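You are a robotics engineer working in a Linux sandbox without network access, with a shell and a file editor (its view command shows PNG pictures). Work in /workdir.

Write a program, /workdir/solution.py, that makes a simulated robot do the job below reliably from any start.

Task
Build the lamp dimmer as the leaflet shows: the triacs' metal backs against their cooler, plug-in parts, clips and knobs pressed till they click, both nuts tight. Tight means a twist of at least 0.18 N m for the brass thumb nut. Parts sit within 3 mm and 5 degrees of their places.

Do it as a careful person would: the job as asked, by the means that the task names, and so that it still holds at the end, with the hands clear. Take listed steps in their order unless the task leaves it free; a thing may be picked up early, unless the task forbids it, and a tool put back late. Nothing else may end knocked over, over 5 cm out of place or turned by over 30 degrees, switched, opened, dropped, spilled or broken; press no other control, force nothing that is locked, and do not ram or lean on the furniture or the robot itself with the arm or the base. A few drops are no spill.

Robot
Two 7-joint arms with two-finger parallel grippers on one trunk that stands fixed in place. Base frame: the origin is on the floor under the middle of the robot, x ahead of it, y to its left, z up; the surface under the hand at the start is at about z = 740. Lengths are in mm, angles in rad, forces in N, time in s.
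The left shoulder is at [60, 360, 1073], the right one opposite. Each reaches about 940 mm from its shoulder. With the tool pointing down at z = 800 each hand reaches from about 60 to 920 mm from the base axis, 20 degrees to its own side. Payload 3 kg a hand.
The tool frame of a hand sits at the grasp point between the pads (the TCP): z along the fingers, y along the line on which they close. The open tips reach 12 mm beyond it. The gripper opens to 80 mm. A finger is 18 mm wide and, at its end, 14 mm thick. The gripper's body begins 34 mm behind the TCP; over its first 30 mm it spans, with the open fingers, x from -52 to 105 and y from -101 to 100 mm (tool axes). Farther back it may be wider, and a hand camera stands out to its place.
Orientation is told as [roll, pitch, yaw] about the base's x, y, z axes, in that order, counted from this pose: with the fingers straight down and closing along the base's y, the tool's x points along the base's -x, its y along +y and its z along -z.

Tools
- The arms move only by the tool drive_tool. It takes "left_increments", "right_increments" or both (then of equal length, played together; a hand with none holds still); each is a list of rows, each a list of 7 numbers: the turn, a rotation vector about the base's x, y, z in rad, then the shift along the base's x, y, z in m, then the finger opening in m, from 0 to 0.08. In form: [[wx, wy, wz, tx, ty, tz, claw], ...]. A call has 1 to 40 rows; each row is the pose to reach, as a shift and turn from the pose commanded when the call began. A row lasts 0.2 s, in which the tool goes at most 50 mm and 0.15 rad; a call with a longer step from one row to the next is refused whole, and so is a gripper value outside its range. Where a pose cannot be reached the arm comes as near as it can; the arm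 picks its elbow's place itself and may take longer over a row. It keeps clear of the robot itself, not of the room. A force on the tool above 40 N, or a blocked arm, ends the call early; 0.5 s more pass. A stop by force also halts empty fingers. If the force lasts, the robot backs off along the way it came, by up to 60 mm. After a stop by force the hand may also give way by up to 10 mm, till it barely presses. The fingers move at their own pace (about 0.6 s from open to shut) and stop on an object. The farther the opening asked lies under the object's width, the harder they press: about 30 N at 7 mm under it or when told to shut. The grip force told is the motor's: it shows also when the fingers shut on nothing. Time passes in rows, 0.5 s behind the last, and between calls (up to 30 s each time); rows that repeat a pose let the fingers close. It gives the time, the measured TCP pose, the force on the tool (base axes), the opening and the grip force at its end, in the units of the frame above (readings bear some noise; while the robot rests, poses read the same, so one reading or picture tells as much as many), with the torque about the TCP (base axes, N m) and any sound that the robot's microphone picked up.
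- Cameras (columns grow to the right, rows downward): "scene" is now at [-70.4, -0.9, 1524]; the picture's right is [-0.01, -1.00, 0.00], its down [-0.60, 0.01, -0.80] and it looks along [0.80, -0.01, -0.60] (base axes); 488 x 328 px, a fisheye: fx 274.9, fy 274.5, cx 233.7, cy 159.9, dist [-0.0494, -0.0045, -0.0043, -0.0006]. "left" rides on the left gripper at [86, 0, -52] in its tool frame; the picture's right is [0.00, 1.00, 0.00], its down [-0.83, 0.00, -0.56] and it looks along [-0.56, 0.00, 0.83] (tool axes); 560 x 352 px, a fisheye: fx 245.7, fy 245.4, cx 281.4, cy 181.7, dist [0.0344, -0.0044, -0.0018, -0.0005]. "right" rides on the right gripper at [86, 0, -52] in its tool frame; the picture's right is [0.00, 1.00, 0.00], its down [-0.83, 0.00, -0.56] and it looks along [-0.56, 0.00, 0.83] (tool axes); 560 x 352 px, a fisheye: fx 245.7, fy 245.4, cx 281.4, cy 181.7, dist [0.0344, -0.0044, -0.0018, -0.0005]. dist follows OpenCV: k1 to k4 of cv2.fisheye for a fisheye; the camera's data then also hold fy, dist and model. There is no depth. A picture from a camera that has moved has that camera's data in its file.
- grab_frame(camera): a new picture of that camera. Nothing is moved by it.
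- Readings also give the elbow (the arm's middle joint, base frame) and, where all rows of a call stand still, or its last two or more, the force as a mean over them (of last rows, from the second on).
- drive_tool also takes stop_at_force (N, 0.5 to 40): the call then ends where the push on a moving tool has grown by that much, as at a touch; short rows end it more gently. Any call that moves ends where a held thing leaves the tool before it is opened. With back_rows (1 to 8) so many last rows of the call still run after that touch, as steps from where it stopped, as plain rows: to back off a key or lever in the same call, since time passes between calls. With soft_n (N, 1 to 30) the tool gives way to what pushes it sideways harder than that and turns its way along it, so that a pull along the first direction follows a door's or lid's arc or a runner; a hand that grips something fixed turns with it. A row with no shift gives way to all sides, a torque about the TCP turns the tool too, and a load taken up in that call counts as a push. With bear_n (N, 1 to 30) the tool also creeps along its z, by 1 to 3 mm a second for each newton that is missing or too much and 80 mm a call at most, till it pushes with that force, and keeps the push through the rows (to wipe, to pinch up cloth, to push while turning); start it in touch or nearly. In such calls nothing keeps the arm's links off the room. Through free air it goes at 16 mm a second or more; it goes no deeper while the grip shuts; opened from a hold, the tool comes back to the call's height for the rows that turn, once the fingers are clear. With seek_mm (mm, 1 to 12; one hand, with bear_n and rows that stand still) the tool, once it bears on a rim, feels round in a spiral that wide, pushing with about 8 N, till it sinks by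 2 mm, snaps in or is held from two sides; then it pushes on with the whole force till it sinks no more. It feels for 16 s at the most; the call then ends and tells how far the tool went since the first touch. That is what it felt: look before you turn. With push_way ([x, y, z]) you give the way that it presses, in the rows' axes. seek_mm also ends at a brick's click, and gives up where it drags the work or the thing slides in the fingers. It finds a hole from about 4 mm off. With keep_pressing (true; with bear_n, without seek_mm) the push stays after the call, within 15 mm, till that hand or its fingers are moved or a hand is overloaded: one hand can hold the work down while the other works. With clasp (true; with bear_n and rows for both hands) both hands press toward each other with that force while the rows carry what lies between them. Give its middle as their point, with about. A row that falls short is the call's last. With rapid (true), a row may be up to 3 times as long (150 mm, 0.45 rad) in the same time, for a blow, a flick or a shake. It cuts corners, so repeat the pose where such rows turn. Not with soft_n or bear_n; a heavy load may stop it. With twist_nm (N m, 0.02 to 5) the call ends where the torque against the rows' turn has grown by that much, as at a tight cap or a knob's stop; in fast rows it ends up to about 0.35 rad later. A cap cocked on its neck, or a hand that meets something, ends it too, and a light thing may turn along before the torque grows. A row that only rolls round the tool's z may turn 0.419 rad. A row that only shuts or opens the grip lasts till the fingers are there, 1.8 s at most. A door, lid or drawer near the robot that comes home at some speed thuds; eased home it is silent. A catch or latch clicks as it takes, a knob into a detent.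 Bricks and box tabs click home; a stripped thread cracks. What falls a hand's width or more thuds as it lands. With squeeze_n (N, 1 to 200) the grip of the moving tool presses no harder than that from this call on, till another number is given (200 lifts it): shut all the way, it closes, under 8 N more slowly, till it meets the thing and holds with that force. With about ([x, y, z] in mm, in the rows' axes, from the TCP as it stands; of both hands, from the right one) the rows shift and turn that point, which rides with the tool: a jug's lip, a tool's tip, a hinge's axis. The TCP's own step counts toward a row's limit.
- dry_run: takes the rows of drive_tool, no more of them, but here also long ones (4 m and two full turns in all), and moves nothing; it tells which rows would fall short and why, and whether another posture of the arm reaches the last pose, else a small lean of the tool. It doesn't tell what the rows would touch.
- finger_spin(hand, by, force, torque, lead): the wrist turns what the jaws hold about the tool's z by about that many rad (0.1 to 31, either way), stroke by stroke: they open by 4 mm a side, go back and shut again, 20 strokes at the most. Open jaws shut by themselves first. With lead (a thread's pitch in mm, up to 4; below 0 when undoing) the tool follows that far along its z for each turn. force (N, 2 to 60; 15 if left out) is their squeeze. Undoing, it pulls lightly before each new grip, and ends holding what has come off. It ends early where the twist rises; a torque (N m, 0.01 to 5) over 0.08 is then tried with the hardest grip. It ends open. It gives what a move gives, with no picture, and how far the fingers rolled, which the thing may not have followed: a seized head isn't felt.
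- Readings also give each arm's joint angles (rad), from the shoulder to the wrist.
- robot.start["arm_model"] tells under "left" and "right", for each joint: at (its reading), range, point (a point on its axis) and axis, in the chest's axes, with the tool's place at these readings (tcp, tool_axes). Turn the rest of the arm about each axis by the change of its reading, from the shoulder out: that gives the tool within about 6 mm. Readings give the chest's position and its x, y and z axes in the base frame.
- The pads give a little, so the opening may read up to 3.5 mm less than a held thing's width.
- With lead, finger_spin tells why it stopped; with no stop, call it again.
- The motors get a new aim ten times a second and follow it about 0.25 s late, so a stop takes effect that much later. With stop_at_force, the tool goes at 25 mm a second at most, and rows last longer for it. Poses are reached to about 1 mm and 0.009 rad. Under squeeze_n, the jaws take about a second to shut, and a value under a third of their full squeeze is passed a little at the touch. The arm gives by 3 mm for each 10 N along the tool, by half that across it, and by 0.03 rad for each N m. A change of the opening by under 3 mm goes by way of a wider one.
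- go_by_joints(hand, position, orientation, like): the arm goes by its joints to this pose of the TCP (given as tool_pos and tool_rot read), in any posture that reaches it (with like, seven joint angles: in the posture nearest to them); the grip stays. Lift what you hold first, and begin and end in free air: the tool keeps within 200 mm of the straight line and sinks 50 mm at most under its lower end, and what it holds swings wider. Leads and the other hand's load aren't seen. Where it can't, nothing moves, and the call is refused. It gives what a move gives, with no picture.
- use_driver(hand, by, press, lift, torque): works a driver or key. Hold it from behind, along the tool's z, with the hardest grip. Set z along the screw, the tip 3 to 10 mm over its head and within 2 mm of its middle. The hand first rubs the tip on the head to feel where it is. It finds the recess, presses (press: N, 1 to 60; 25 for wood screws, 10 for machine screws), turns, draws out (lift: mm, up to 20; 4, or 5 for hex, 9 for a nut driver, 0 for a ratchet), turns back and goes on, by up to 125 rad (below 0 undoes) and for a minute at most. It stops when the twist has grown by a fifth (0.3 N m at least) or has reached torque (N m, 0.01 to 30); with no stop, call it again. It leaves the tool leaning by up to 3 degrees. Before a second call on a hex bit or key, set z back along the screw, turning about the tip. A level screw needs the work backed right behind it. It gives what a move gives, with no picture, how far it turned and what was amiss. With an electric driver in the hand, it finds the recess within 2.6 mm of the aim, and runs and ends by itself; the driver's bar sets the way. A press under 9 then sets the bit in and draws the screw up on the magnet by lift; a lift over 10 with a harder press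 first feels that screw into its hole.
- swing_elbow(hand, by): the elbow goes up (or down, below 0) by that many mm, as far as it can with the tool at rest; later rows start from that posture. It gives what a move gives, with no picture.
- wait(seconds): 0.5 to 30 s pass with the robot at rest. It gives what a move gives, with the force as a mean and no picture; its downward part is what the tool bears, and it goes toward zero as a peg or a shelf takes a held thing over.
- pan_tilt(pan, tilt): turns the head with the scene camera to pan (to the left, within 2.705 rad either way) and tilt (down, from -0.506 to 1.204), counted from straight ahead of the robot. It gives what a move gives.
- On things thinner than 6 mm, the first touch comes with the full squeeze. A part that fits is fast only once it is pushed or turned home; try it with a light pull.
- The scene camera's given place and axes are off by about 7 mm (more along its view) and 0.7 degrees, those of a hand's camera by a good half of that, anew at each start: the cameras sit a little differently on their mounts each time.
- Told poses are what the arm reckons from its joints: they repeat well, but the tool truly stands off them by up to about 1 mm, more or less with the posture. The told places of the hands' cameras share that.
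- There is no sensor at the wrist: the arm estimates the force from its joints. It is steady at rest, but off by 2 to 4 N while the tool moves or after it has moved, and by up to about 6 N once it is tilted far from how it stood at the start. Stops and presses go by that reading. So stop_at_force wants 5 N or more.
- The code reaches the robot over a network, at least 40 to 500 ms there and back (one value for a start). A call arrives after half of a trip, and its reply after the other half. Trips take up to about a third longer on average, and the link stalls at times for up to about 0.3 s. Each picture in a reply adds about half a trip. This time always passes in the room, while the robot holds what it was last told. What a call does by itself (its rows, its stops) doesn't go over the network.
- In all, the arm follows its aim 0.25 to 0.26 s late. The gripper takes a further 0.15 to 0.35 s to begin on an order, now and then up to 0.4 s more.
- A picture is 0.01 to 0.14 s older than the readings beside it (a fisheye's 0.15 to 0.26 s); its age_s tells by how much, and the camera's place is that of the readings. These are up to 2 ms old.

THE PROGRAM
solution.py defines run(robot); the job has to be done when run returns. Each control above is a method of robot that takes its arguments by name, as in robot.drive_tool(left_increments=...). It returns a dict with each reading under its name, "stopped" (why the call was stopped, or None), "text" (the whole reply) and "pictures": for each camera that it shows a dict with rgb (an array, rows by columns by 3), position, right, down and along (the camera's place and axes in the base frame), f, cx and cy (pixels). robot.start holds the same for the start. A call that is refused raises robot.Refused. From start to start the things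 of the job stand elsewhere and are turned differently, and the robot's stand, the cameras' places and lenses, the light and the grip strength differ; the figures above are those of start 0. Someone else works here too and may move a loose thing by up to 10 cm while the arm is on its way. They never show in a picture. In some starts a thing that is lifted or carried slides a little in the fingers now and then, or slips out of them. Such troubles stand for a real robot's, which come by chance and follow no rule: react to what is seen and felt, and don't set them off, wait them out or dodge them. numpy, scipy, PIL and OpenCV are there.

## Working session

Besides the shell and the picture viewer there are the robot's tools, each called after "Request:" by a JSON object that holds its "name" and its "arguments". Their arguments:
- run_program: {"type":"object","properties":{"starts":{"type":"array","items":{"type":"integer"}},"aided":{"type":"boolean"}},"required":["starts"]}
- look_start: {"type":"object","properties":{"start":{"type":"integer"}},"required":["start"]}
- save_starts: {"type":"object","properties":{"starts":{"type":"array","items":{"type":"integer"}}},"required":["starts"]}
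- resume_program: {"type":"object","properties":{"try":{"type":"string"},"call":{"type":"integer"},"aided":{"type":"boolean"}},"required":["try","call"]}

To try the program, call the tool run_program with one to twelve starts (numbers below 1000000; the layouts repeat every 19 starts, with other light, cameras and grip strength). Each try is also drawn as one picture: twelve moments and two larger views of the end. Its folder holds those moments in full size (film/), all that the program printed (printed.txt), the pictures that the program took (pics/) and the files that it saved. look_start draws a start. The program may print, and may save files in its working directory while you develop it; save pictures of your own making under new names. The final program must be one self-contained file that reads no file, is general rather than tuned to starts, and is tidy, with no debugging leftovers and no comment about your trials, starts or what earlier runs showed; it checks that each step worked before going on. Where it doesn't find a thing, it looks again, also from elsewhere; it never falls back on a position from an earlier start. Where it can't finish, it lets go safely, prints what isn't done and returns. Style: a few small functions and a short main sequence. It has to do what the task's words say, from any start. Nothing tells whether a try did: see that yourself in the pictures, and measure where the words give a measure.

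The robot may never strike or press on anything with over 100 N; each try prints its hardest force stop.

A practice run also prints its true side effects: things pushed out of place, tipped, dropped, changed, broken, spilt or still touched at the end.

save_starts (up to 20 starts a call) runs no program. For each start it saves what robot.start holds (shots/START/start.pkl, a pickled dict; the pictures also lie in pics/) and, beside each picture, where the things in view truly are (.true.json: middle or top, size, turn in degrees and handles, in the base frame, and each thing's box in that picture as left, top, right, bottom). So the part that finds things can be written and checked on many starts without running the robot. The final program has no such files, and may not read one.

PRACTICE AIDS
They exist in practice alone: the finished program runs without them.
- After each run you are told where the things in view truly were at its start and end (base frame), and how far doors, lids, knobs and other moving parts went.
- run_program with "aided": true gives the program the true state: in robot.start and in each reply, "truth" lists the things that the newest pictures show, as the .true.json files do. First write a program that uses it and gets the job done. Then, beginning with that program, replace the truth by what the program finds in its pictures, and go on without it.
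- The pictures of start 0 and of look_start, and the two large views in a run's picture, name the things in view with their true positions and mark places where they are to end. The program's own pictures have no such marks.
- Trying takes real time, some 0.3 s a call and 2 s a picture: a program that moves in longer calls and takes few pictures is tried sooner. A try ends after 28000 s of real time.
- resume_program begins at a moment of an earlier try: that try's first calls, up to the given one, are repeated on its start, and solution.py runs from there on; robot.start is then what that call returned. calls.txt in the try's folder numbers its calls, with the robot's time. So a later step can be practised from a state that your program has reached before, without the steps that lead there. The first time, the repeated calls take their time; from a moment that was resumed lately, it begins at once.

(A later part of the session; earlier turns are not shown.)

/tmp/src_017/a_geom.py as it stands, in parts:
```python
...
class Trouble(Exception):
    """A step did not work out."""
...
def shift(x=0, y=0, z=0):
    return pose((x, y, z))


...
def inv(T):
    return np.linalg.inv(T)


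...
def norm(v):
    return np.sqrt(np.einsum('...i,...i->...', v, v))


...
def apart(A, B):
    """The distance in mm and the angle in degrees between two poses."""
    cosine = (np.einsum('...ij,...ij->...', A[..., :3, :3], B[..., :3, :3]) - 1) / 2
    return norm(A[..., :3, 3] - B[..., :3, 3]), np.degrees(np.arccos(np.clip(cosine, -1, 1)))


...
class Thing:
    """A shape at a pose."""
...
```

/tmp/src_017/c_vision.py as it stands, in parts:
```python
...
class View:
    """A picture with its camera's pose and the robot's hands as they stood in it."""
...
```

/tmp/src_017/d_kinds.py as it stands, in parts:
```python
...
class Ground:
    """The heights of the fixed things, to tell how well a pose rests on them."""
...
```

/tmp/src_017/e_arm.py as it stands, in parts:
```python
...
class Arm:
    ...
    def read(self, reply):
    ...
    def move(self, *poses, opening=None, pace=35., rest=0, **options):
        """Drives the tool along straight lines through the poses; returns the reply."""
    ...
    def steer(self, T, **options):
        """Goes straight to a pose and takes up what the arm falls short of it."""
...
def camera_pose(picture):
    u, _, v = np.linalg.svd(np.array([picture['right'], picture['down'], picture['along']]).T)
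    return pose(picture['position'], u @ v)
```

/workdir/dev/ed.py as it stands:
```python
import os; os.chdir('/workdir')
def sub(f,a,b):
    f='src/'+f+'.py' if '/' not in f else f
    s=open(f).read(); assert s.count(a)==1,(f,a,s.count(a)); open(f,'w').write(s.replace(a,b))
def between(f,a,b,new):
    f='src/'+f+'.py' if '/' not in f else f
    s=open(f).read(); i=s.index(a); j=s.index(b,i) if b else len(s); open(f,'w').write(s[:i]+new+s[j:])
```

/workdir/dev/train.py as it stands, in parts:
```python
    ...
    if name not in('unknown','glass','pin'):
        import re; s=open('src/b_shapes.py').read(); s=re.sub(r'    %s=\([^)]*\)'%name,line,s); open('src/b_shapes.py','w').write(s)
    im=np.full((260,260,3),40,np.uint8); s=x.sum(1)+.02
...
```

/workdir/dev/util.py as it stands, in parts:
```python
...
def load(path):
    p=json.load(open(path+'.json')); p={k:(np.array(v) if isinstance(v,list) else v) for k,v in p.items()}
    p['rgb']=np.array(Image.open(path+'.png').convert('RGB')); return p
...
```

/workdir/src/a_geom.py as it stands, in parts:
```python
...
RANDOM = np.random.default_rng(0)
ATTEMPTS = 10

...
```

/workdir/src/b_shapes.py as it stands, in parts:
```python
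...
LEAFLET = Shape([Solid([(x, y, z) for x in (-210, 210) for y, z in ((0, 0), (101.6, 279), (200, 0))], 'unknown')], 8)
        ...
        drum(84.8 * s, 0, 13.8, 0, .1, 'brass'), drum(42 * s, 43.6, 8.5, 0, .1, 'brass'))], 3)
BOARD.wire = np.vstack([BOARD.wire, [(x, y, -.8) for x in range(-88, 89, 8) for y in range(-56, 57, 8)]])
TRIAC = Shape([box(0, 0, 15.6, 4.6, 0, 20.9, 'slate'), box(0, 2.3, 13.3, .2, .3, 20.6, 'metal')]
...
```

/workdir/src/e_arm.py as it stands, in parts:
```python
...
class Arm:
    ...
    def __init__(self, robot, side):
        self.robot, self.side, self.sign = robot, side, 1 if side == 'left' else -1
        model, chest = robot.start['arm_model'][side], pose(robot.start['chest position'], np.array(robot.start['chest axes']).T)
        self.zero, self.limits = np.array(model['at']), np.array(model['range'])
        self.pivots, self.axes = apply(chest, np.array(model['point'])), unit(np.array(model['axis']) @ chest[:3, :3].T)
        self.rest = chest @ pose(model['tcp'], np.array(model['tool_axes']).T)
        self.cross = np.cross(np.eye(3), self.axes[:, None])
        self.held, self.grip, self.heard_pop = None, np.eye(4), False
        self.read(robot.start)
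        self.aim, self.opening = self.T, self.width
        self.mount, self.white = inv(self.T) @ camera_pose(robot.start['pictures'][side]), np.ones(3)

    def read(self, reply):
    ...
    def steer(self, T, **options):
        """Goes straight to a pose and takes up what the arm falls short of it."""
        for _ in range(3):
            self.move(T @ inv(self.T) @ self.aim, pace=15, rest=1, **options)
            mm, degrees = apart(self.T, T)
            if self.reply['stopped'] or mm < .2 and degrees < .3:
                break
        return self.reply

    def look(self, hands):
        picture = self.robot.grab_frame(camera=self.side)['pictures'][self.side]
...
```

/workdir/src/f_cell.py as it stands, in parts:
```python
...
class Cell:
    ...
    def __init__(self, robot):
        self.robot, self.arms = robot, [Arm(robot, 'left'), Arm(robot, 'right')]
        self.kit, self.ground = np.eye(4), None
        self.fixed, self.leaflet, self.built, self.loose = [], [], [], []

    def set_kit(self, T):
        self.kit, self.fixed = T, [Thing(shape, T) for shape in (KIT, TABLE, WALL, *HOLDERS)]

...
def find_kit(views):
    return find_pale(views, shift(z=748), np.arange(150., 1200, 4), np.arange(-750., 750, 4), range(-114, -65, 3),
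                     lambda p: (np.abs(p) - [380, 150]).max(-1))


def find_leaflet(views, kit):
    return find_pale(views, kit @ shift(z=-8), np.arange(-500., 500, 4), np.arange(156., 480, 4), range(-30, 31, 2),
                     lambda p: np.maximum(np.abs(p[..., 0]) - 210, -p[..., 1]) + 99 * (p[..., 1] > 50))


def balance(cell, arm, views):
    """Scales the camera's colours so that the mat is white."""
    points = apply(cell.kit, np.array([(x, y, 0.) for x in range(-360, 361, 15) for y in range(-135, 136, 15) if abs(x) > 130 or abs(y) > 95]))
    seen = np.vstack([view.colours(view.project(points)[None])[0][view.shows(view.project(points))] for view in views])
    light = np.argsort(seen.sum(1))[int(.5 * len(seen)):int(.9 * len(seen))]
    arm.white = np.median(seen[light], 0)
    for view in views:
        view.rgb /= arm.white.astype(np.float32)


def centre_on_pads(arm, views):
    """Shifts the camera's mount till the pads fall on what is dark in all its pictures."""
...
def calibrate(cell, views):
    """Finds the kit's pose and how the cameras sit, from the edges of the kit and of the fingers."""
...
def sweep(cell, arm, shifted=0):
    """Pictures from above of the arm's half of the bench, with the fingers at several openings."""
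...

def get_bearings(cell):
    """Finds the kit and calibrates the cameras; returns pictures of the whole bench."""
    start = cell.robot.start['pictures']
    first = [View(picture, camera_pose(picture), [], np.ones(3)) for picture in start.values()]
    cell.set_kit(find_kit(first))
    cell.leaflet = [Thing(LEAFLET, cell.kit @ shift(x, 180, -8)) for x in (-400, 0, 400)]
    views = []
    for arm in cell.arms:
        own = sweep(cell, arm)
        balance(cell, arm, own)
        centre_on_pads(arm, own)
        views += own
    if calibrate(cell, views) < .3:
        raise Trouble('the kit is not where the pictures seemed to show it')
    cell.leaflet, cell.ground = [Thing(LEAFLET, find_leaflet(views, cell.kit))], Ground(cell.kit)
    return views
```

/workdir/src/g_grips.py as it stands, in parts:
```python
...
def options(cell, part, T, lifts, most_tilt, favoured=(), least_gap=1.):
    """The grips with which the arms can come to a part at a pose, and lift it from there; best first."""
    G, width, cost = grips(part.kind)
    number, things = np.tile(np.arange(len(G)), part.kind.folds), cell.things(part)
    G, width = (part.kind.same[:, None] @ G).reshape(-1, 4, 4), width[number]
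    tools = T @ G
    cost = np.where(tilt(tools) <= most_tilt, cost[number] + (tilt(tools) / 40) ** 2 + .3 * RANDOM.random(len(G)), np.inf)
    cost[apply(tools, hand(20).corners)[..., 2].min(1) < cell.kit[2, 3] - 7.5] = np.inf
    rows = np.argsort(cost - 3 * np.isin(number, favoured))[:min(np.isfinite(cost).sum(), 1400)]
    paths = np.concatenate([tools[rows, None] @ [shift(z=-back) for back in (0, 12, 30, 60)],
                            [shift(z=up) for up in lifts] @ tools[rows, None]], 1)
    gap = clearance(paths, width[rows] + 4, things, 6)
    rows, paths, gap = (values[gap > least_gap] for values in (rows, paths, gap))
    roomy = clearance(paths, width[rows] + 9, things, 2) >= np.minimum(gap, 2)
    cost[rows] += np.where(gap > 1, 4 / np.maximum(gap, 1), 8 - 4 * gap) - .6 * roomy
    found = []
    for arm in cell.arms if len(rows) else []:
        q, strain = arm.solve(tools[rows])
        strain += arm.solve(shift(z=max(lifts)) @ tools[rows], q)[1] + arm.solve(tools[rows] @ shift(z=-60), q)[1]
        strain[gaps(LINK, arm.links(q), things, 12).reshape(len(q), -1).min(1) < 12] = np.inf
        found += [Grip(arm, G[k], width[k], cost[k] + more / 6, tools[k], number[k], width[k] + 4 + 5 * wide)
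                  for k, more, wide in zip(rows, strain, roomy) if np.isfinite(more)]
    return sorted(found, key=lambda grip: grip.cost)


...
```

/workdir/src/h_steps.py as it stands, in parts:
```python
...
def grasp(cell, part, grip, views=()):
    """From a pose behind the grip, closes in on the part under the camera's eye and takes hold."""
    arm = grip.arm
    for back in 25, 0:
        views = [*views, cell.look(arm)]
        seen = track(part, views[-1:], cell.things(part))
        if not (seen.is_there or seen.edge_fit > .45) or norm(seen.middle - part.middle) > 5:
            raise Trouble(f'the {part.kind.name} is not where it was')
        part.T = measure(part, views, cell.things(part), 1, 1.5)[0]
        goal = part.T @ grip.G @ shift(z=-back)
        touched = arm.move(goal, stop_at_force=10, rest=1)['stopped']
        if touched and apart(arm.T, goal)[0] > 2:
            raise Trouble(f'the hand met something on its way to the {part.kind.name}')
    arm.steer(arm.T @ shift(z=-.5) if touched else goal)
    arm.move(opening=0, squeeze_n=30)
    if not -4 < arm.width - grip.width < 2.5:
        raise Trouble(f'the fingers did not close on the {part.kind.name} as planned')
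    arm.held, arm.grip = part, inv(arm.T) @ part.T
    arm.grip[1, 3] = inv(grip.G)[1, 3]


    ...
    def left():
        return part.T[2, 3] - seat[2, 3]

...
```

View /tmp/o.png

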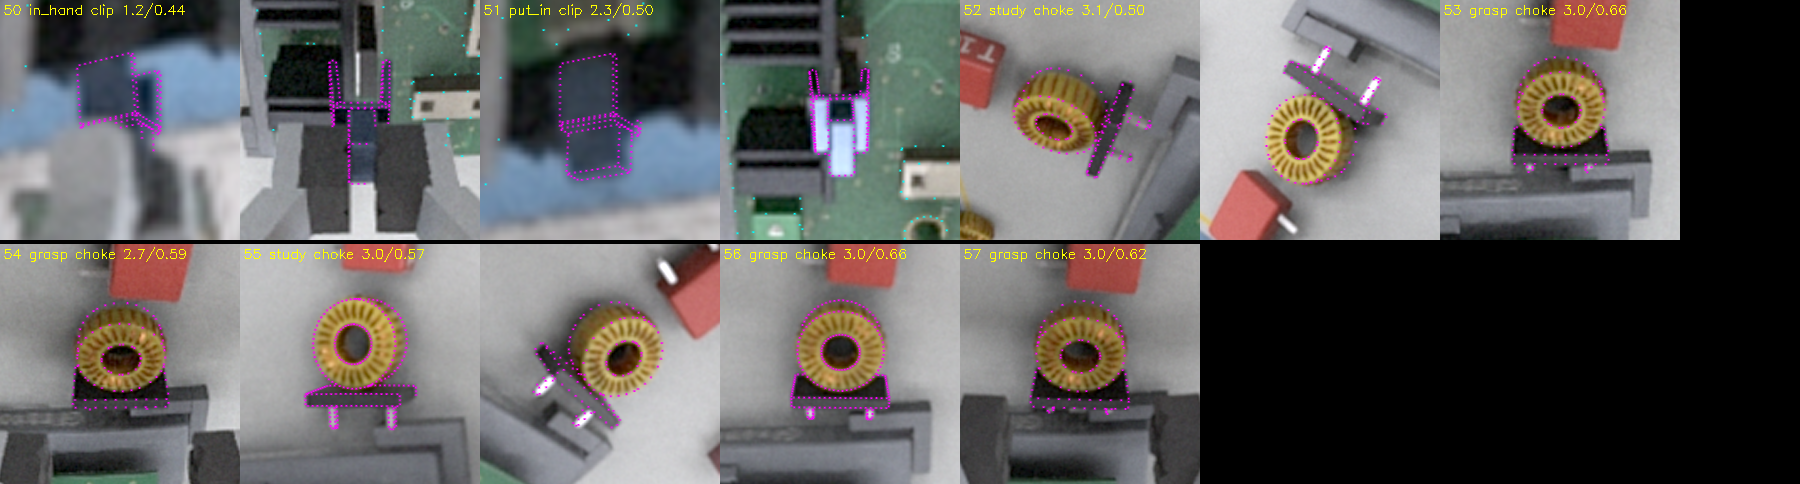

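```bash
cd /workdir; cp -r src /tmp/src_017b; cat > /tmp/e.py <<'E'
exec(open('dev/ed.py').read())
sub('a_geom','ATTEMPTS = 10','ATTEMPTS = 20')
sub('b_shapes',"BOARD.wire = np.vstack","# Points over the face of the thin plate keep the fingers from being planned through it.\nBOARD.wire = np.vstack")
sub('f_cell',"        self.fixed, self.leaflet, self.built, self.loose = [], [], [], []\n","        self.fixed, self.leaflet, self.built, self.loose, self.failed_grips = [], [], [], [], []\n")
sub('g_grips',"    rows = np.argsort(cost - 3 * np.isin","""    for failed in cell.failed_grips:
        cost += 3 * ((apart(tools, failed)[0] < 10) & (np.abs(tools[:, :3, 1] @ failed[:3, 1]) > .95))
    rows = np.argsort(cost - 3 * np.isin""")
sub('h_steps',"""    arm = grip.arm
    for back in 25, 0:
""","""    arm = grip.arm
    cell.failed_grips.append(part.T @ grip.G)
    for back in 25, 0:
""")
sub('h_steps',"""    arm.steer(arm.T @ shift(z=-.5) if touched else goal)
""","""    if touched or not arm.steer(goal, .8):
        goal = arm.T @ shift(z=-.5)
        arm.move(goal)
        arm.steer(goal)
""".replace("not arm.steer(goal, .8)","arm.steer(goal) > .8"))
sub('h_steps',"""    arm.held, arm.grip = part, inv(arm.T) @ part.T
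""","""    cell.failed_grips.pop()
    arm.held, arm.grip = part, inv(arm.T) @ part.T
""")
sub('e_arm','''"""Goes straight to a pose and takes up what the arm falls short of it."""''','''"""Goes straight to a pose and takes up what the arm falls short of it; returns the distance left."""''')
sub('e_arm',"""                break
        return self.reply
""","""                break
        return mm
""")
sub('f_cell',"""    arm.white = np.median(seen[light], 0)
    for view in views:
        view.rgb /= arm.white.astype(np.float32)
""","""    white = np.median(seen[light], 0)
    arm.white = arm.white * white
    for view in views:
        view.rgb /= white.astype(np.float32)
""")
between('f_cell',"def get_bearings(cell):",None,'''def get_bearings(cell):
    """Finds the kit and calibrates the cameras; returns pictures of the whole bench."""
    views = [View(picture, camera_pose(picture), [], np.ones(3)) for picture in cell.robot.start['pictures'].values()]
    for shifted in 0, 25, -25:
        cell.set_kit(find_kit(views))
        cell.leaflet, views = [Thing(LEAFLET, cell.kit @ shift(x, 180, -8)) for x in (-400, 0, 400)], []
        for arm in cell.arms:
            arm.mount = arm.told_mount
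            own = sweep(cell, arm, shifted)
            balance(cell, arm, own)
            centre_on_pads(arm, own)
            views += own
        if calibrate(cell, views) > .3:
            cell.leaflet, cell.ground = [Thing(LEAFLET, find_leaflet(views, cell.kit))], Ground(cell.kit)
            return views
    raise Trouble('the kit is not to be seen')
''')
sub('e_arm',"""        self.mount, self.white = inv(self.T) @ camera_pose(robot.start['pictures'][side]), np.ones(3)
""","""        self.mount = self.told_mount = inv(self.T) @ camera_pose(robot.start['pictures'][side])
        self.white = np.ones(3)
""")
E
python3 /tmp/e.py; grep -n "steer(" src/*.py; awk '{ if (length($0)>120) n++; if (length($0)>130) m++ } END {print n, m}' src/*.py; python3 -c "import pyflakes" ; python3 -c "import pycodestyle"; python3 -c "import black"; cat dev/lib.py | head -60
```

```text
src/e_arm.py:131:    def steer(self, T, **options):
src/h_steps.py:71:    if touched or arm.steer(goal) > .8:
src/h_steps.py:74:        arm.steer(goal)
src/h_steps.py:249:        arm.steer(goal @ inv(arm.grip))
src/h_steps.py:308:        arm.steer(pose([*place, seat[2, 3] + height], upright(arm.T)[:3, :3]), squeeze_n=200)
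71 25
import sys,os,glob,json,pickle,time
os.chdir('/workdir'); sys.path.insert(0,'/workdir/dev')
import util
from util import save,sheet
from PIL import Image
for _f in sorted(glob.glob('/workdir/src/*.py')): exec(compile(open(_f).read(),_f,'exec'),globals())
np.set_printoptions(precision=2,suppress=True,linewidth=170)
def oldviews(d):
    import ba
    P=ba.loadrun(d); cal=pickle.load(open(d+'/cal.pkl','rb')) if os.path.exists(d+'/cal.pkl') else None
    V=[]
    for p in P:
        q=ba.fix(p,cal[p['cam']]) if cal else p
        v=View(p,pose(q['position'],util.camR(q)),[Thing(hand(round(p["w"]*2)/2),pose(p["tp"],p["tR"]))],(150,150,140)); v.name=p['name']; v.cam=p['cam']; v.tool=pose(p['tp'],p['tR']); v.w=p['w']
        v.told=pose(p['position'],util.camR(p))
        V.append(v)
    return V
def draw(view,things,others=(),s=3,crop=None,gamma=.7,res=False):
    im=(255*np.clip(view.rgb*.6,0,1)**gamma).astype(np.uint8)
    im=cv2.resize(im,None,fx=s,fy=s,interpolation=cv2.INTER_CUBIC)
    for t in things:
        pt,px,n,c=outline(view,t,[o for o in list(things)+list(others) if o is not t]+view.hands,3000)
        for p in px: cv2.circle(im,tuple(np.round(((p+.5)*s-.5)*16).astype(int)),10,(255,0,255),-1,cv2.LINE_AA,4)
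    if crop is not None:
        if isinstance(crop,(int,float)):
            c=view.project(things[0].middle); crop=(c[0]-crop,c[1]-crop,c[0]+crop,c[1]+crop)
        x0,y0,x1,y1=[int(a*s) for a in crop]; im=np.pad(im,((900,900),(900,900),(0,0)))[y0+900:y1+900,x0+900:x1+900]
    return im
def show(T): 
    return '%s rpy %s'%(T[:3,3].round(2),Rotation.from_matrix(T[:3,:3]).as_euler('xyz',degrees=True).round(2))
def fit_dims(build,p,frames,views,others,reaches=(5,4,3,3,2,2,2),spread=2.,spacing=1.5,extra=None):
    """build(**p) -> solids; frames: one pose per view (or one for all); fits all entries of p"""
    p=dict(p); keys=list(p)
    if isinstance(frames,np.ndarray) and frames.ndim==2: frames=[frames]*len(views)
    for r in reaches:
        S=build(**p); sh=[Shape([s],spacing) for s in S]; idx=[i for i,s in enumerate(S) if not s.faint]
        D=[]
        for k in keys:
            S2=build(**{**p,k:p[k]+.05}); d=[]
            for a,b in zip(S,S2):
                A=np.eye(4); A[:3]=np.linalg.lstsq(np.c_[a.corners,np.ones(len(a.corners))],b.corners,rcond=None)[0].T; d.append((A-np.eye(4))/.05)
            D.append(d)
        D=np.array(D); whole=Shape(S)
        def sights(step):
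            A=np.eye(4)+np.tensordot(step,D,1)
            return [(v,v.T,Thing(sh[i],F@A[i]),[Thing(whole,F)]+others+v.hands) for v,F in zip(views,frames) for i in idx]
        st,e=adjust(sights,np.ones(len(keys))*spread,(r,))
        for k,s in zip(keys,st): p[k]+=s
    print({k:round(float(v),2) for k,v in p.items()},'ev %.2f n %d'%(e.mean(),len(e)))
    return p
class _A: pass
def unpack(d):
    v=View(dict(rgb=d['rgb'],f=d['focal'][0],fy=d['focal'][1],cx=d['centre'][0],cy=d['centre'][1],dist=d['bend'][:-1][::-1]),d['T'],[Thing(LINK if isinstance(w,str) else hand(round(w*2)/2),T) for w,T in d['hands']],d['white'])
    v.tool=d['tool']; v.side=d['side']; return v
def collected(d):
    D=pickle.load(open(d+'/views.pkl','rb')); D['survey']=[unpack(v) for v in D['survey']]; D['close']=[(t,[unpack(v) for v in s]) for t,s in D['close']]
    D['fixed']=[Thing(s,D['kit']) for s in (KIT,TABLE,WALL,*HOLDERS)]; return D
NAMES={'dimmer board':'board','dimmer cover':'cover','triac cooler':'cooler','power triac':'triac','spring clip':'clip','ring choke':'choke','plug-in fuse':'fuse','mains capacitor':'capacitor','brass thumb nut':'nut','dimmer knob':'knob'}
RUNS=['runs/009_start2']+['runs/010_start%d'%s for s in (0,3,7,9,12,16,20,32)]
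def tilt_yaw(T): return np.degrees(np.arccos(np.clip(T[2,2],-1,1))),np.degrees(np.arctan2(T[1,0],T[0,0]))Traceback (most recent call last):
  File "<string>", line 1, in <module>
    import pyflakes
ModuleNotFoundError: No module named 'pyflakes'
Traceback (most recent call last):
  File "<string>", line 1, in <module>
    import pycodestyle
ModuleNotFoundError: No module named 'pycodestyle'
Traceback (most recent call last):
  File "<string>", line 1, in <module>
    import black
ModuleNotFoundError: No module named 'black'
```

```bash
cd /workdir; cat > /tmp/st.py <<'E'
import pickle,sys,glob,numpy as np
E=[]
for d in sorted(glob.glob('runs/01[67]_*')):
    f=open(d+'/record.bin','rb'); pickle.load(f); C=[]
    while True:
        try: name,kw,r=pickle.load(f)
        except EOFError: break
        if not isinstance(r,str): r={k:v for k,v in r.items() if k not in('pictures','truth','text')}
        C.append((name,kw,r))
    for i,(name,kw,r) in enumerate(C):
        if name=='drive_tool' and kw.get('squeeze_n')==30:
            s='left' if 'left_increments' in kw else 'right'
            j=i-1
            while 'stop_at_force' not in C[j][1]: j-=1
            goal=np.array(C[j][2][s+'_tool_pos'])+1000*np.array(C[j+1][1][s+'_increments'][-1][3:6])
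            e=np.array(C[i-1][2][s+'_tool_pos'])-goal
            E.append((np.linalg.norm(e),d,i+1,e.round(1).tolist(),C[i-1][2][s+'_ft_force'],bool(C[j][2]['stopped'])))
E.sort(key=lambda e:-e[0]); print(len(E),np.percentile([e[0] for e in E],[50,80,90,95]))
for e in E[:16]: print('%.2f'%e[0],*e[1:])
E
python3 /tmp/st.py
```

```text
346 [0.54065615 0.84231071 0.9949268  1.13983819]
1.39 runs/017_start53 893 [1.2, -0.4, 0.6] [0.9, 1.5, -1.5] False
1.35 runs/016_start34 392 [-0.6, -0.1, 1.2] [-1.8, -1.0, 0.4] False
1.32 runs/016_start37 269 [0.4, 0.9, 0.9] [0.7, 0.3, 1.2] False
1.31 runs/017_start26 304 [-0.8, 1.0, -0.2] [-1.9, 1.6, -1.1] False
1.30 runs/017_start22 363 [0.0, 0.7, 1.1] [-3.4, -1.3, 9.8] False
1.27 runs/017_start25 988 [-1.2, 0.3, -0.0] [0.6, -0.3, -0.1] False
1.26 runs/016_start34 436 [-0.5, -1.1, -0.5] [-1.5, 0.0, 2.7] False
1.24 runs/017_start22 923 [-0.2, -0.3, 1.2] [-0.7, -2.7, 7.0] False
1.24 runs/017_start26 691 [1.2, 0.2, -0.1] [1.3, -0.3, -0.2] False
1.21 runs/017_start28 614 [-0.1, -0.9, -0.8] [0.5, 0.9, 0.4] False
1.21 runs/017_start25 730 [-0.0, -0.1, -1.2] [-1.0, -2.4, 1.1] False
1.21 runs/016_start37 90 [0.8, 0.1, 0.9] [-0.8, -3.0, -1.3] False
1.20 runs/017_start22 822 [0.8, 0.9, 0.1] [1.0, -0.8, 1.5] False
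1.18 runs/016_start51 47 [1.0, -0.3, 0.6] [-0.6, 1.6, 0.2] False
1.17 runs/016_start34 1075 [0.9, 0.7, 0.3] [-1.5, -0.2, 0.8] False
1.17 runs/017_start25 557 [-0.3, -0.7, 0.9] [-0.5, 0.5, 0.1] False
```

```bash
cd /workdir; cat > /tmp/e.py <<'E'
exec(open('dev/ed.py').read())
sub('h_steps',"""    if touched or arm.steer(goal) > .8:
        goal = arm.T @ shift(z=-.5)
        arm.move(goal)
        arm.steer(goal)
""","""    if not touched:
        arm.steer(goal)
    if touched or (unloaded - arm.force) @ goal[:3, 2] > 5:
        arm.move(arm.T @ shift(z=-.8), rest=1)
""")
sub('h_steps',"""        goal = part.T @ grip.G @ shift(z=-back)
""","""        goal, unloaded = part.T @ grip.G @ shift(z=-back), arm.force
""")
sub('e_arm','''"""Goes straight to a pose and takes up what the arm falls short of it; returns the distance left."""''','''"""Goes straight to a pose and takes up what the arm falls short of it."""''')
sub('e_arm',"""                break
        return mm
""","""                break
""")
E
python3 /tmp/e.py; sed -n 55,82p src/h_steps.py; awk 'length($0)>120 {print FILENAME":"FNR": "$0}' src/*.py | cut -c5-
```

```text
# ---------------------------------------------------------------- taking and leaving a part

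def grasp(cell, part, grip, views=()):
    """From a pose behind the grip, closes in on the part under the camera's eye and takes hold."""
    arm = grip.arm
    cell.failed_grips.append(part.T @ grip.G)
    for back in 25, 0:
        views = [*views, cell.look(arm)]
        seen = track(part, views[-1:], cell.things(part))
        if not (seen.is_there or seen.edge_fit > .45) or norm(seen.middle - part.middle) > 5:
            raise Trouble(f'the {part.kind.name} is not where it was')
        part.T = measure(part, views, cell.things(part), 1, 1.5)[0]
        goal, unloaded = part.T @ grip.G @ shift(z=-back), arm.force
        touched = arm.move(goal, stop_at_force=10, rest=1)['stopped']
        if touched and apart(arm.T, goal)[0] > 2:
            raise Trouble(f'the hand met something on its way to the {part.kind.name}')
    if not touched:
        arm.steer(goal)
    if touched or (unloaded - arm.force) @ goal[:3, 2] > 5:
        arm.move(arm.T @ shift(z=-.8), rest=1)
    arm.move(opening=0, squeeze_n=30)
    if not -4 < arm.width - grip.width < 2.5:
        raise Trouble(f'the fingers did not close on the {part.kind.name} as planned')
    cell.failed_grips.pop()
    arm.held, arm.grip = part, inv(arm.T) @ part.T
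    arm.grip[1, 3] = inv(grip.G)[1, 3]


a_geom.py:247:                 gap[chunk] = np.minimum(gap[chunk], (planes[..., :3] @ points.T + planes[..., 3:]).max(1).min(1, initial=limit))
b_shapes.py:35:     [box(0, 0, 759, 298.6, -8, -.1, 'dark', faint=True), box(0, 0, 759, 298.6, -.1, 0, 'mat'), box(0, 0, 210.8, 141, 0, 11.8, 'grey')]
b_shapes.py:38:     + [solid for s in BOTH for solid in (drum(85 * s, 0, 8.6, 12, 76.6, 'metal'), drum(85 * s, 0, 6, 76.6, 87.7, 'metal'),
b_shapes.py:72:     + [solid for s in BOTH for solid in (box(41.9 * s, 1.5, 7.7, 21, 0, 31, 'black'), drum(42 * s, 2, 3.6, -7.5, 0, 'pin'))], 2)
b_shapes.py:74:              + [Solid([(x, y * s, z) for x in (-7, 7) for y, z in ((4.4, 14.3), (5.9, 14.3), (5.5, 0), (7, 0))], 'blue') for s in BOTH])
b_shapes.py:76:               + [drum(0, 0, d, -x, x, colour).moved(shift(z=16.1) @ turn('y', 90)) for d, x, colour in ((24, 5, 'coil'), (10.7, 5.1, 'unknown'))]
b_shapes.py:78: CAPACITOR = Shape([box(0, 0, 25.8, 9.7, 0, 18.6, 'yellow')] + [box(11.25 * s, 0, 1.6, 1.6, -7.8, 0, 'pin') for s in BOTH])
b_shapes.py:91:           Solid([(9.5 * s, y, z) for s in BOTH for y, z in ((6, -5.2), (15, -5.2), (16, -22), (26, -22))], 'hand', faint=True),
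b_shapes.py:93: PALM = [Solid([(x * s, 101 * t, z) for s in BOTH for t in BOTH for x, z in ((18, -34), (21, -60), (31, -112))], 'hand', faint=True),
c_vision.py:22:         return self.centre + self.focal * points[..., :2] * (angle * np.polyval(self.bend, angle ** 2) / radius)[..., None]
c_vision.py:57:     point, world, pixel, normal = point[keep][inside], world[inside], pixel[inside], unit(along[inside]) @ [[0, 1], [-1, 0]]
c_vision.py:102:                                    for (view, camera, thing, _), (point, target, normal, _) in zip(sights(trial), found)])
d_kinds.py:18:         self.mark, self.reach = (marks.min(0) + marks.max(0)) / 2, np.sqrt(np.sort(np.ptp(marks, axis=0))[1:].prod()) / 3.5
d_kinds.py:22:         self.turns = (ups[:, None] @ [turn('z', a) for a in range(0, 360 // folds, step)]).reshape(-1, 4, 4) @ shift(*-self.mark)
d_kinds.py:63:         grid = np.stack([*np.meshgrid(np.arange(-600., 600, 2), np.arange(-300., 500, 2), indexing='ij')], -1).reshape(-1, 2)
d_kinds.py:67:         self.low, self.high, self.back = cv2.erode(height, np.ones((4, 4))), cv2.dilate(height, np.ones((5, 5))), inv(kit)
d_kinds.py:88:     parts, reaches = [], (14, 10, 7, 5, 3, 2, 2) if kind.large else (6, 4, 3, 2, 2) if kind.shape is COOLER else (3, 2, 2)
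d_kinds.py:94:             part.score, part.colour_fit, part.edge_fit = gain + prior(T[None])[0], gain / (area + 20), evidence.sum() / (len(evidence) + 10)
d_kinds.py:113:     steps = RANDOM.normal(size=(800, 6)) * spread ** 2 / spreads(np.max(mm), np.max(degrees)) * np.linspace(0, 6, 800)[:, None]
d_kinds.py:114:     poses, _ = climb(part.shape, patches, centre @ nudge(steps) @ inv(centre) @ part.T, np.max(mm), np.max(degrees), prior, 5, 14)
d_kinds.py:121:     patches = [Patch(view, place, norm(kind.shape.corners - kind.mark).max() + kind.reach + 6, things) for view in views]
d_kinds.py:122:     return *climb(kind.shape, patches, shift(*place) @ kind.turns, kind.reach * .6, 5 if kind.large else 12, prior, 8, 24 if kind.large else 12), patches
d_kinds.py:146:             weight = (cv2.remap(depth.reshape(grid.shape[:2]), where, None, cv2.INTER_NEAREST) > far - 25) * (250 / far) ** 3
d_kinds.py:149:                 heat[kind, z] += weight * cv2.remap(np.maximum(gain[:, kind.colour], -.5).reshape(grid.shape[:2]), where, None, cv2.INTER_LINEAR)
d_kinds.py:181:         if part.kind in wanted and not overlaps(part, found + things + [old for old in ruled_out if old.kind is part.kind]):
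d_kinds.py:200:     return (any(norm(part.middle - other.middle) < 10 for other in parts) or gaps(part.shape, part.T[None], parts)[0] < -3
d_search.py:14:     off = (tones(rgb) @ scale.reshape(-1, 3).T).reshape(len(rgb), len(TINT), 3) - (scale @ tones(TINT)[..., None])[..., 0]
d_search.py:30:     expected = np.where(known == COLOUR['unknown'], anything, np.maximum(likely[np.arange(len(known)), known], ground - 1.5))
d_search.py:64:         self.depth, self.back, self.edges = (depth * rays[..., 2].ravel() + 2).astype(np.float32), inv(camera), ridges(rgb)
d_search.py:109:         trials = (poses[:, None] @ centre @ nudge(steps.reshape(-1, 6)).reshape(-1, count, 4, 4) @ inv(centre)).reshape(-1, 4, 4)
e_arm.py:13:         model, chest = robot.start['arm_model'][side], pose(robot.start['chest position'], np.array(robot.start['chest axes']).T)
e_arm.py:44:         return steps[:, 6] @ self.rest, (turns @ self.pivots[..., None])[..., 0] + steps[..., :3, 3], (turns @ self.axes[..., None])[..., 0]
e_arm.py:57:             miss = np.c_[(goal[:, :3, 3] - tool[:, :3, 3]) / 300, unit(twist) * np.radians(apart(tool, goal)[1])[:, None]]
e_arm.py:66:         cost = np.abs(q[:, 2]) + .1 * np.abs(q - self.q).sum(1) + 3 * np.abs(q - np.clip(q, low + .25, high - .25)).sum(1)
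e_arm.py:119:             path += [pose(last[:3, 3] + (T[:3, 3] - last[:3, 3]) * k, Rotation.from_rotvec(spin * k).as_matrix() @ last[:3, :3])
f_cell.py:50:         if self.is_parked(other) and other.T[2, 3] < 1200 and arm.room(np.linspace(arm.q, q, 9), other.body(), 50).min() < 50:
f_cell.py:56:             path = np.vstack([np.linspace(a, b, int(np.abs(b - a) @ [40, 40, 25, 30, 12, 12, 6]) + 2) for a, b in zip(stops, stops[1:])])
f_cell.py:82:         cost = 2.5 * np.log(VIEW_RANGES) + apart(tools, arm.T)[1] / 150 + 2 * (1 - VIEW_SPOTS[:, 2]) + (1 + tools[:, 2, 2])
f_cell.py:93:             chunk = chunk[gaps(hand(round(arm.width)), tools[chunk], things, 20) >= 20] if cost[chunk[0]] + 1.5 < best[0] else []
f_cell.py:156:     points = apply(cell.kit, np.array([(x, y, 0.) for x in range(-360, 361, 15) for y in range(-135, 136, 15) if abs(x) > 130 or abs(y) > 95]))
f_cell.py:189:             rows += [(view, camera, kit_things[0], kit_things[1:] + view.hands), (view, camera, view.hands[0], kit_things)]
g_grips.py:13:     + [hold for s in BOTH for hold in (across('x', (58 * s, -4, 4.6), (12.3, 27, 9)), across('y', (22 * s, 26, 7), (21, 9.2, 14)))],
g_grips.py:15:     cooler=[across('y', (0, 0, 23), (20, 24, 16)), across('x', (0, 2, 23), (19.5, 20, 16), cost=.5), across('z', (0, -10.5, 25), (90, 3, 20))]
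g_grips.py:16:     + [hold for s in BOTH for hold in (across('x', (42 * s, 1.5, 7), (8, 21, 14)), across('y', (40 * s, 0, 23), (12, 24, 16)),
g_grips.py:17:                                        across('y', (42 * s, 1.5, 7), (8, 21, 14)), across('x', (39.6 * s, 2, 23), (12.8, 20, 16)))],
g_grips.py:19:     clip=[across(axis, (0, 0, 20.3), (14, 5.3, 10)) for axis in 'xy'] + [across(axis, (0, 0, 7), (14, 13.6, 14), cost=3) for axis in 'xy'],
g_grips.py:20:     choke=[across('x', (0, 0, 16), (11, 21, 21)), across('y', (0, 0, 1.6), (15, 28, 3)), across('z', (0, 0, 14.2), (11, 9, 28.6), cost=5)]
g_grips.py:45:                         cost = extra + 4 / norm(touch.std(0)) + 40 / len(touch) + .3 * lever + abs(aside - touch[:, 0].mean()) / 12
g_grips.py:46:                         rows += [(T @ shift(aside, 0, tips - 12.1) @ turn('z', flip), round(width), cost) for flip in flips]
g_grips.py:48:     free = clearance(G[:, None] @ [shift(z=-back) for back in (-.8, 10)], width + 3, [Thing(kind.shape, np.eye(4))]) > .6
g_grips.py:87:     cost = np.where(tilt(tools) <= most_tilt, cost[number] + (tilt(tools) / 40) ** 2 + .3 * RANDOM.random(len(G)), np.inf)
g_grips.py:127:             gap[rows] = np.minimum(gap[rows], clearance(paths[rows], opened[rows], [Thing(hand(int(width)), np.eye(4))], 6))
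g_grips.py:139:     cost = column(firsts, lambda grip: grip.cost)[:, None] + column(seconds, lambda grip: grip.cost) + 2 + 3 * np.clip(facing + .5, 0, 1)
g_grips.py:140:     cost[(facing > -.1) | (column(firsts, lambda grip: grip.arm.sign)[:, None] == column(seconds, lambda grip: grip.arm.sign))] = np.inf
g_grips.py:145:         found += [(total + 8 / gap - 1, *pair) for total, gap, pair in zip(cost.ravel()[chunk], between_hands(pairs), pairs) if gap > 1.5]
g_grips.py:157:     poses = np.array([pose(apply(cell.kit, np.array([[0, -115., height]]))[0]) @ turn('z', yaw) @ turn('x', roll) @ turn('y', pitch) @ upright
g_grips.py:158:                       for height in (140, 210) for yaw in (-35, 0, 35) for roll in (-20, 0, 20) for pitch in range(0, 360, 30)])
g_grips.py:175:     picks = [pick for pick in pick_options(cell, part, [place.number for place in places]) if grips(part.kind)[2][pick.number] < 7]
g_grips.py:176:     direct = [(pick.cost + best[pick.arm, pick.number].cost, pick, best[pick.arm, pick.number]) for pick in picks if (pick.arm, pick.number) in best]
g_grips.py:188:     return Shape([drum(0, 0, 2 * radius, 3, 45, 'hand', faint=True), drum(0, 0, min(5 * radius, 210), 45, 150, 'hand', faint=True)], 50)
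g_grips.py:198:     rings = sum(gaps(hand_room(round(part.shape.radius) + more), feet, cell.things(part), 1) > 0 for more in (0, 5, 10, 16, 22))
g_grips.py:207:     xs, ys = (range(-450, 451, 25), range(-110, 141, 25)) if part.shape is COVER else (range(-340, 341, 20), range(-132, 116, 19))
g_grips.py:212:     cost = norm(spots - part.middle) / 400 + reach / 140 - freedom(cell, part, poses) - gaps(part.shape, poses, shunned, 170) / 20
g_grips.py:262:     steps = np.array([turn('z', way) @ shift(far) @ turn('z', -way) for way in range(0, 360, 20) for far in (15, 30, 50, 80)])
g_grips.py:264:     gap = gaps(part.shape, (shift(z=3) @ paths @ part.T).reshape(-1, 4, 4), cell.things(part), 1).reshape(len(steps), -1)
g_grips.py:271:         found = (touch for height in heights for touch in touches(cell, part, beside(part, unit(step[:3, 3]), height), step))
h_steps.py:31:                 part.T, target = best.T, np.vstack([apply(each.T, points[telling | ~telling.any()][::6]) for each in [best] + rivals])
h_steps.py:43:         known = sorted((part for part in cell.loose if part.kind is kind), key=lambda part: apart(part.T, seats)[0].min())
h_steps.py:193:     """The ways to get a part out of a tight spot, with their costs: to lift it, to push it or to lift a neighbour away."""
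h_steps.py:208:     for _, remedy, *details in sorted(remedies(cell, part, views), key=lambda choice: choice[0] + 2 * RANDOM.random())[:1]:
h_steps.py:233:     way = [Thing(thing.shape, shift(z=up) @ thing.T) for thing in arm.body() + [part] for up in (-entry - 8, -entry / 2, 45 - entry)]
```

```bash
cd /workdir; cat dev/replay.py; tail -n 2 runs/017_*/printed.txt | cut -c1-160; cp -r src /tmp/src_pre
```

```text
import sys,os,pickle
# replays a record through a build of the program, in another folder
src,rec,out=sys.argv[1:4]; src=os.path.abspath(src)
def stream(f):
    f=open(f,'rb')
    while True:
        try: yield pickle.load(f)
        except EOFError: return
if rec.endswith('.pkl'): start,L=pickle.load(open(rec,'rb')); L=iter(L)
else: L=stream(os.path.abspath(rec)); start=next(L)
class R:
    class Refused(Exception): pass
    def __getattr__(s,name):
        def call(**k):
            n,kw,r=next(L); assert n==name,(n,name)
            if isinstance(r,str): raise R.Refused(r)
            return r
        return call
R.start=start; os.makedirs(out,exist_ok=True); os.chdir(out); g={'__name__':'sol'}; exec(compile(open(src).read(),src,'exec'),g); g['run'](R())
==> runs/017_start19/printed.txt <==
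Starting again with the choke: the choke had no room to be taken
cpu 177 s, 310 MB

==> runs/017_start22/printed.txt <==
Starting again with the nut: the left arm did not get there: stopped (left hand): the held thing left the tool; the commanded pose is now the measured one
cpu 192 s, 361 MB

==> runs/017_start25/printed.txt <==
Starting again with the fuse: the fuse had no room to be taken
cpu 279 s, 336 MB

==> runs/017_start26/printed.txt <==
Starting again with the nut: the nut had no room to be taken
cpu 273 s, 312 MB

==> runs/017_start28/printed.txt <==
Starting again with the capacitor: the capacitor had no room to be taken
cpu 130 s, 310 MB

==> runs/017_start31/printed.txt <==
Starting again with the nut: the right arm did not get there: stopped (right hand): the held thing left the tool; the commanded pose is now the measured one
cpu 196 s, 314 MB

==> runs/017_start53/printed.txt <==
Starting again with the nut: the nut had no room to be taken
cpu 186 s, 307 MB
```

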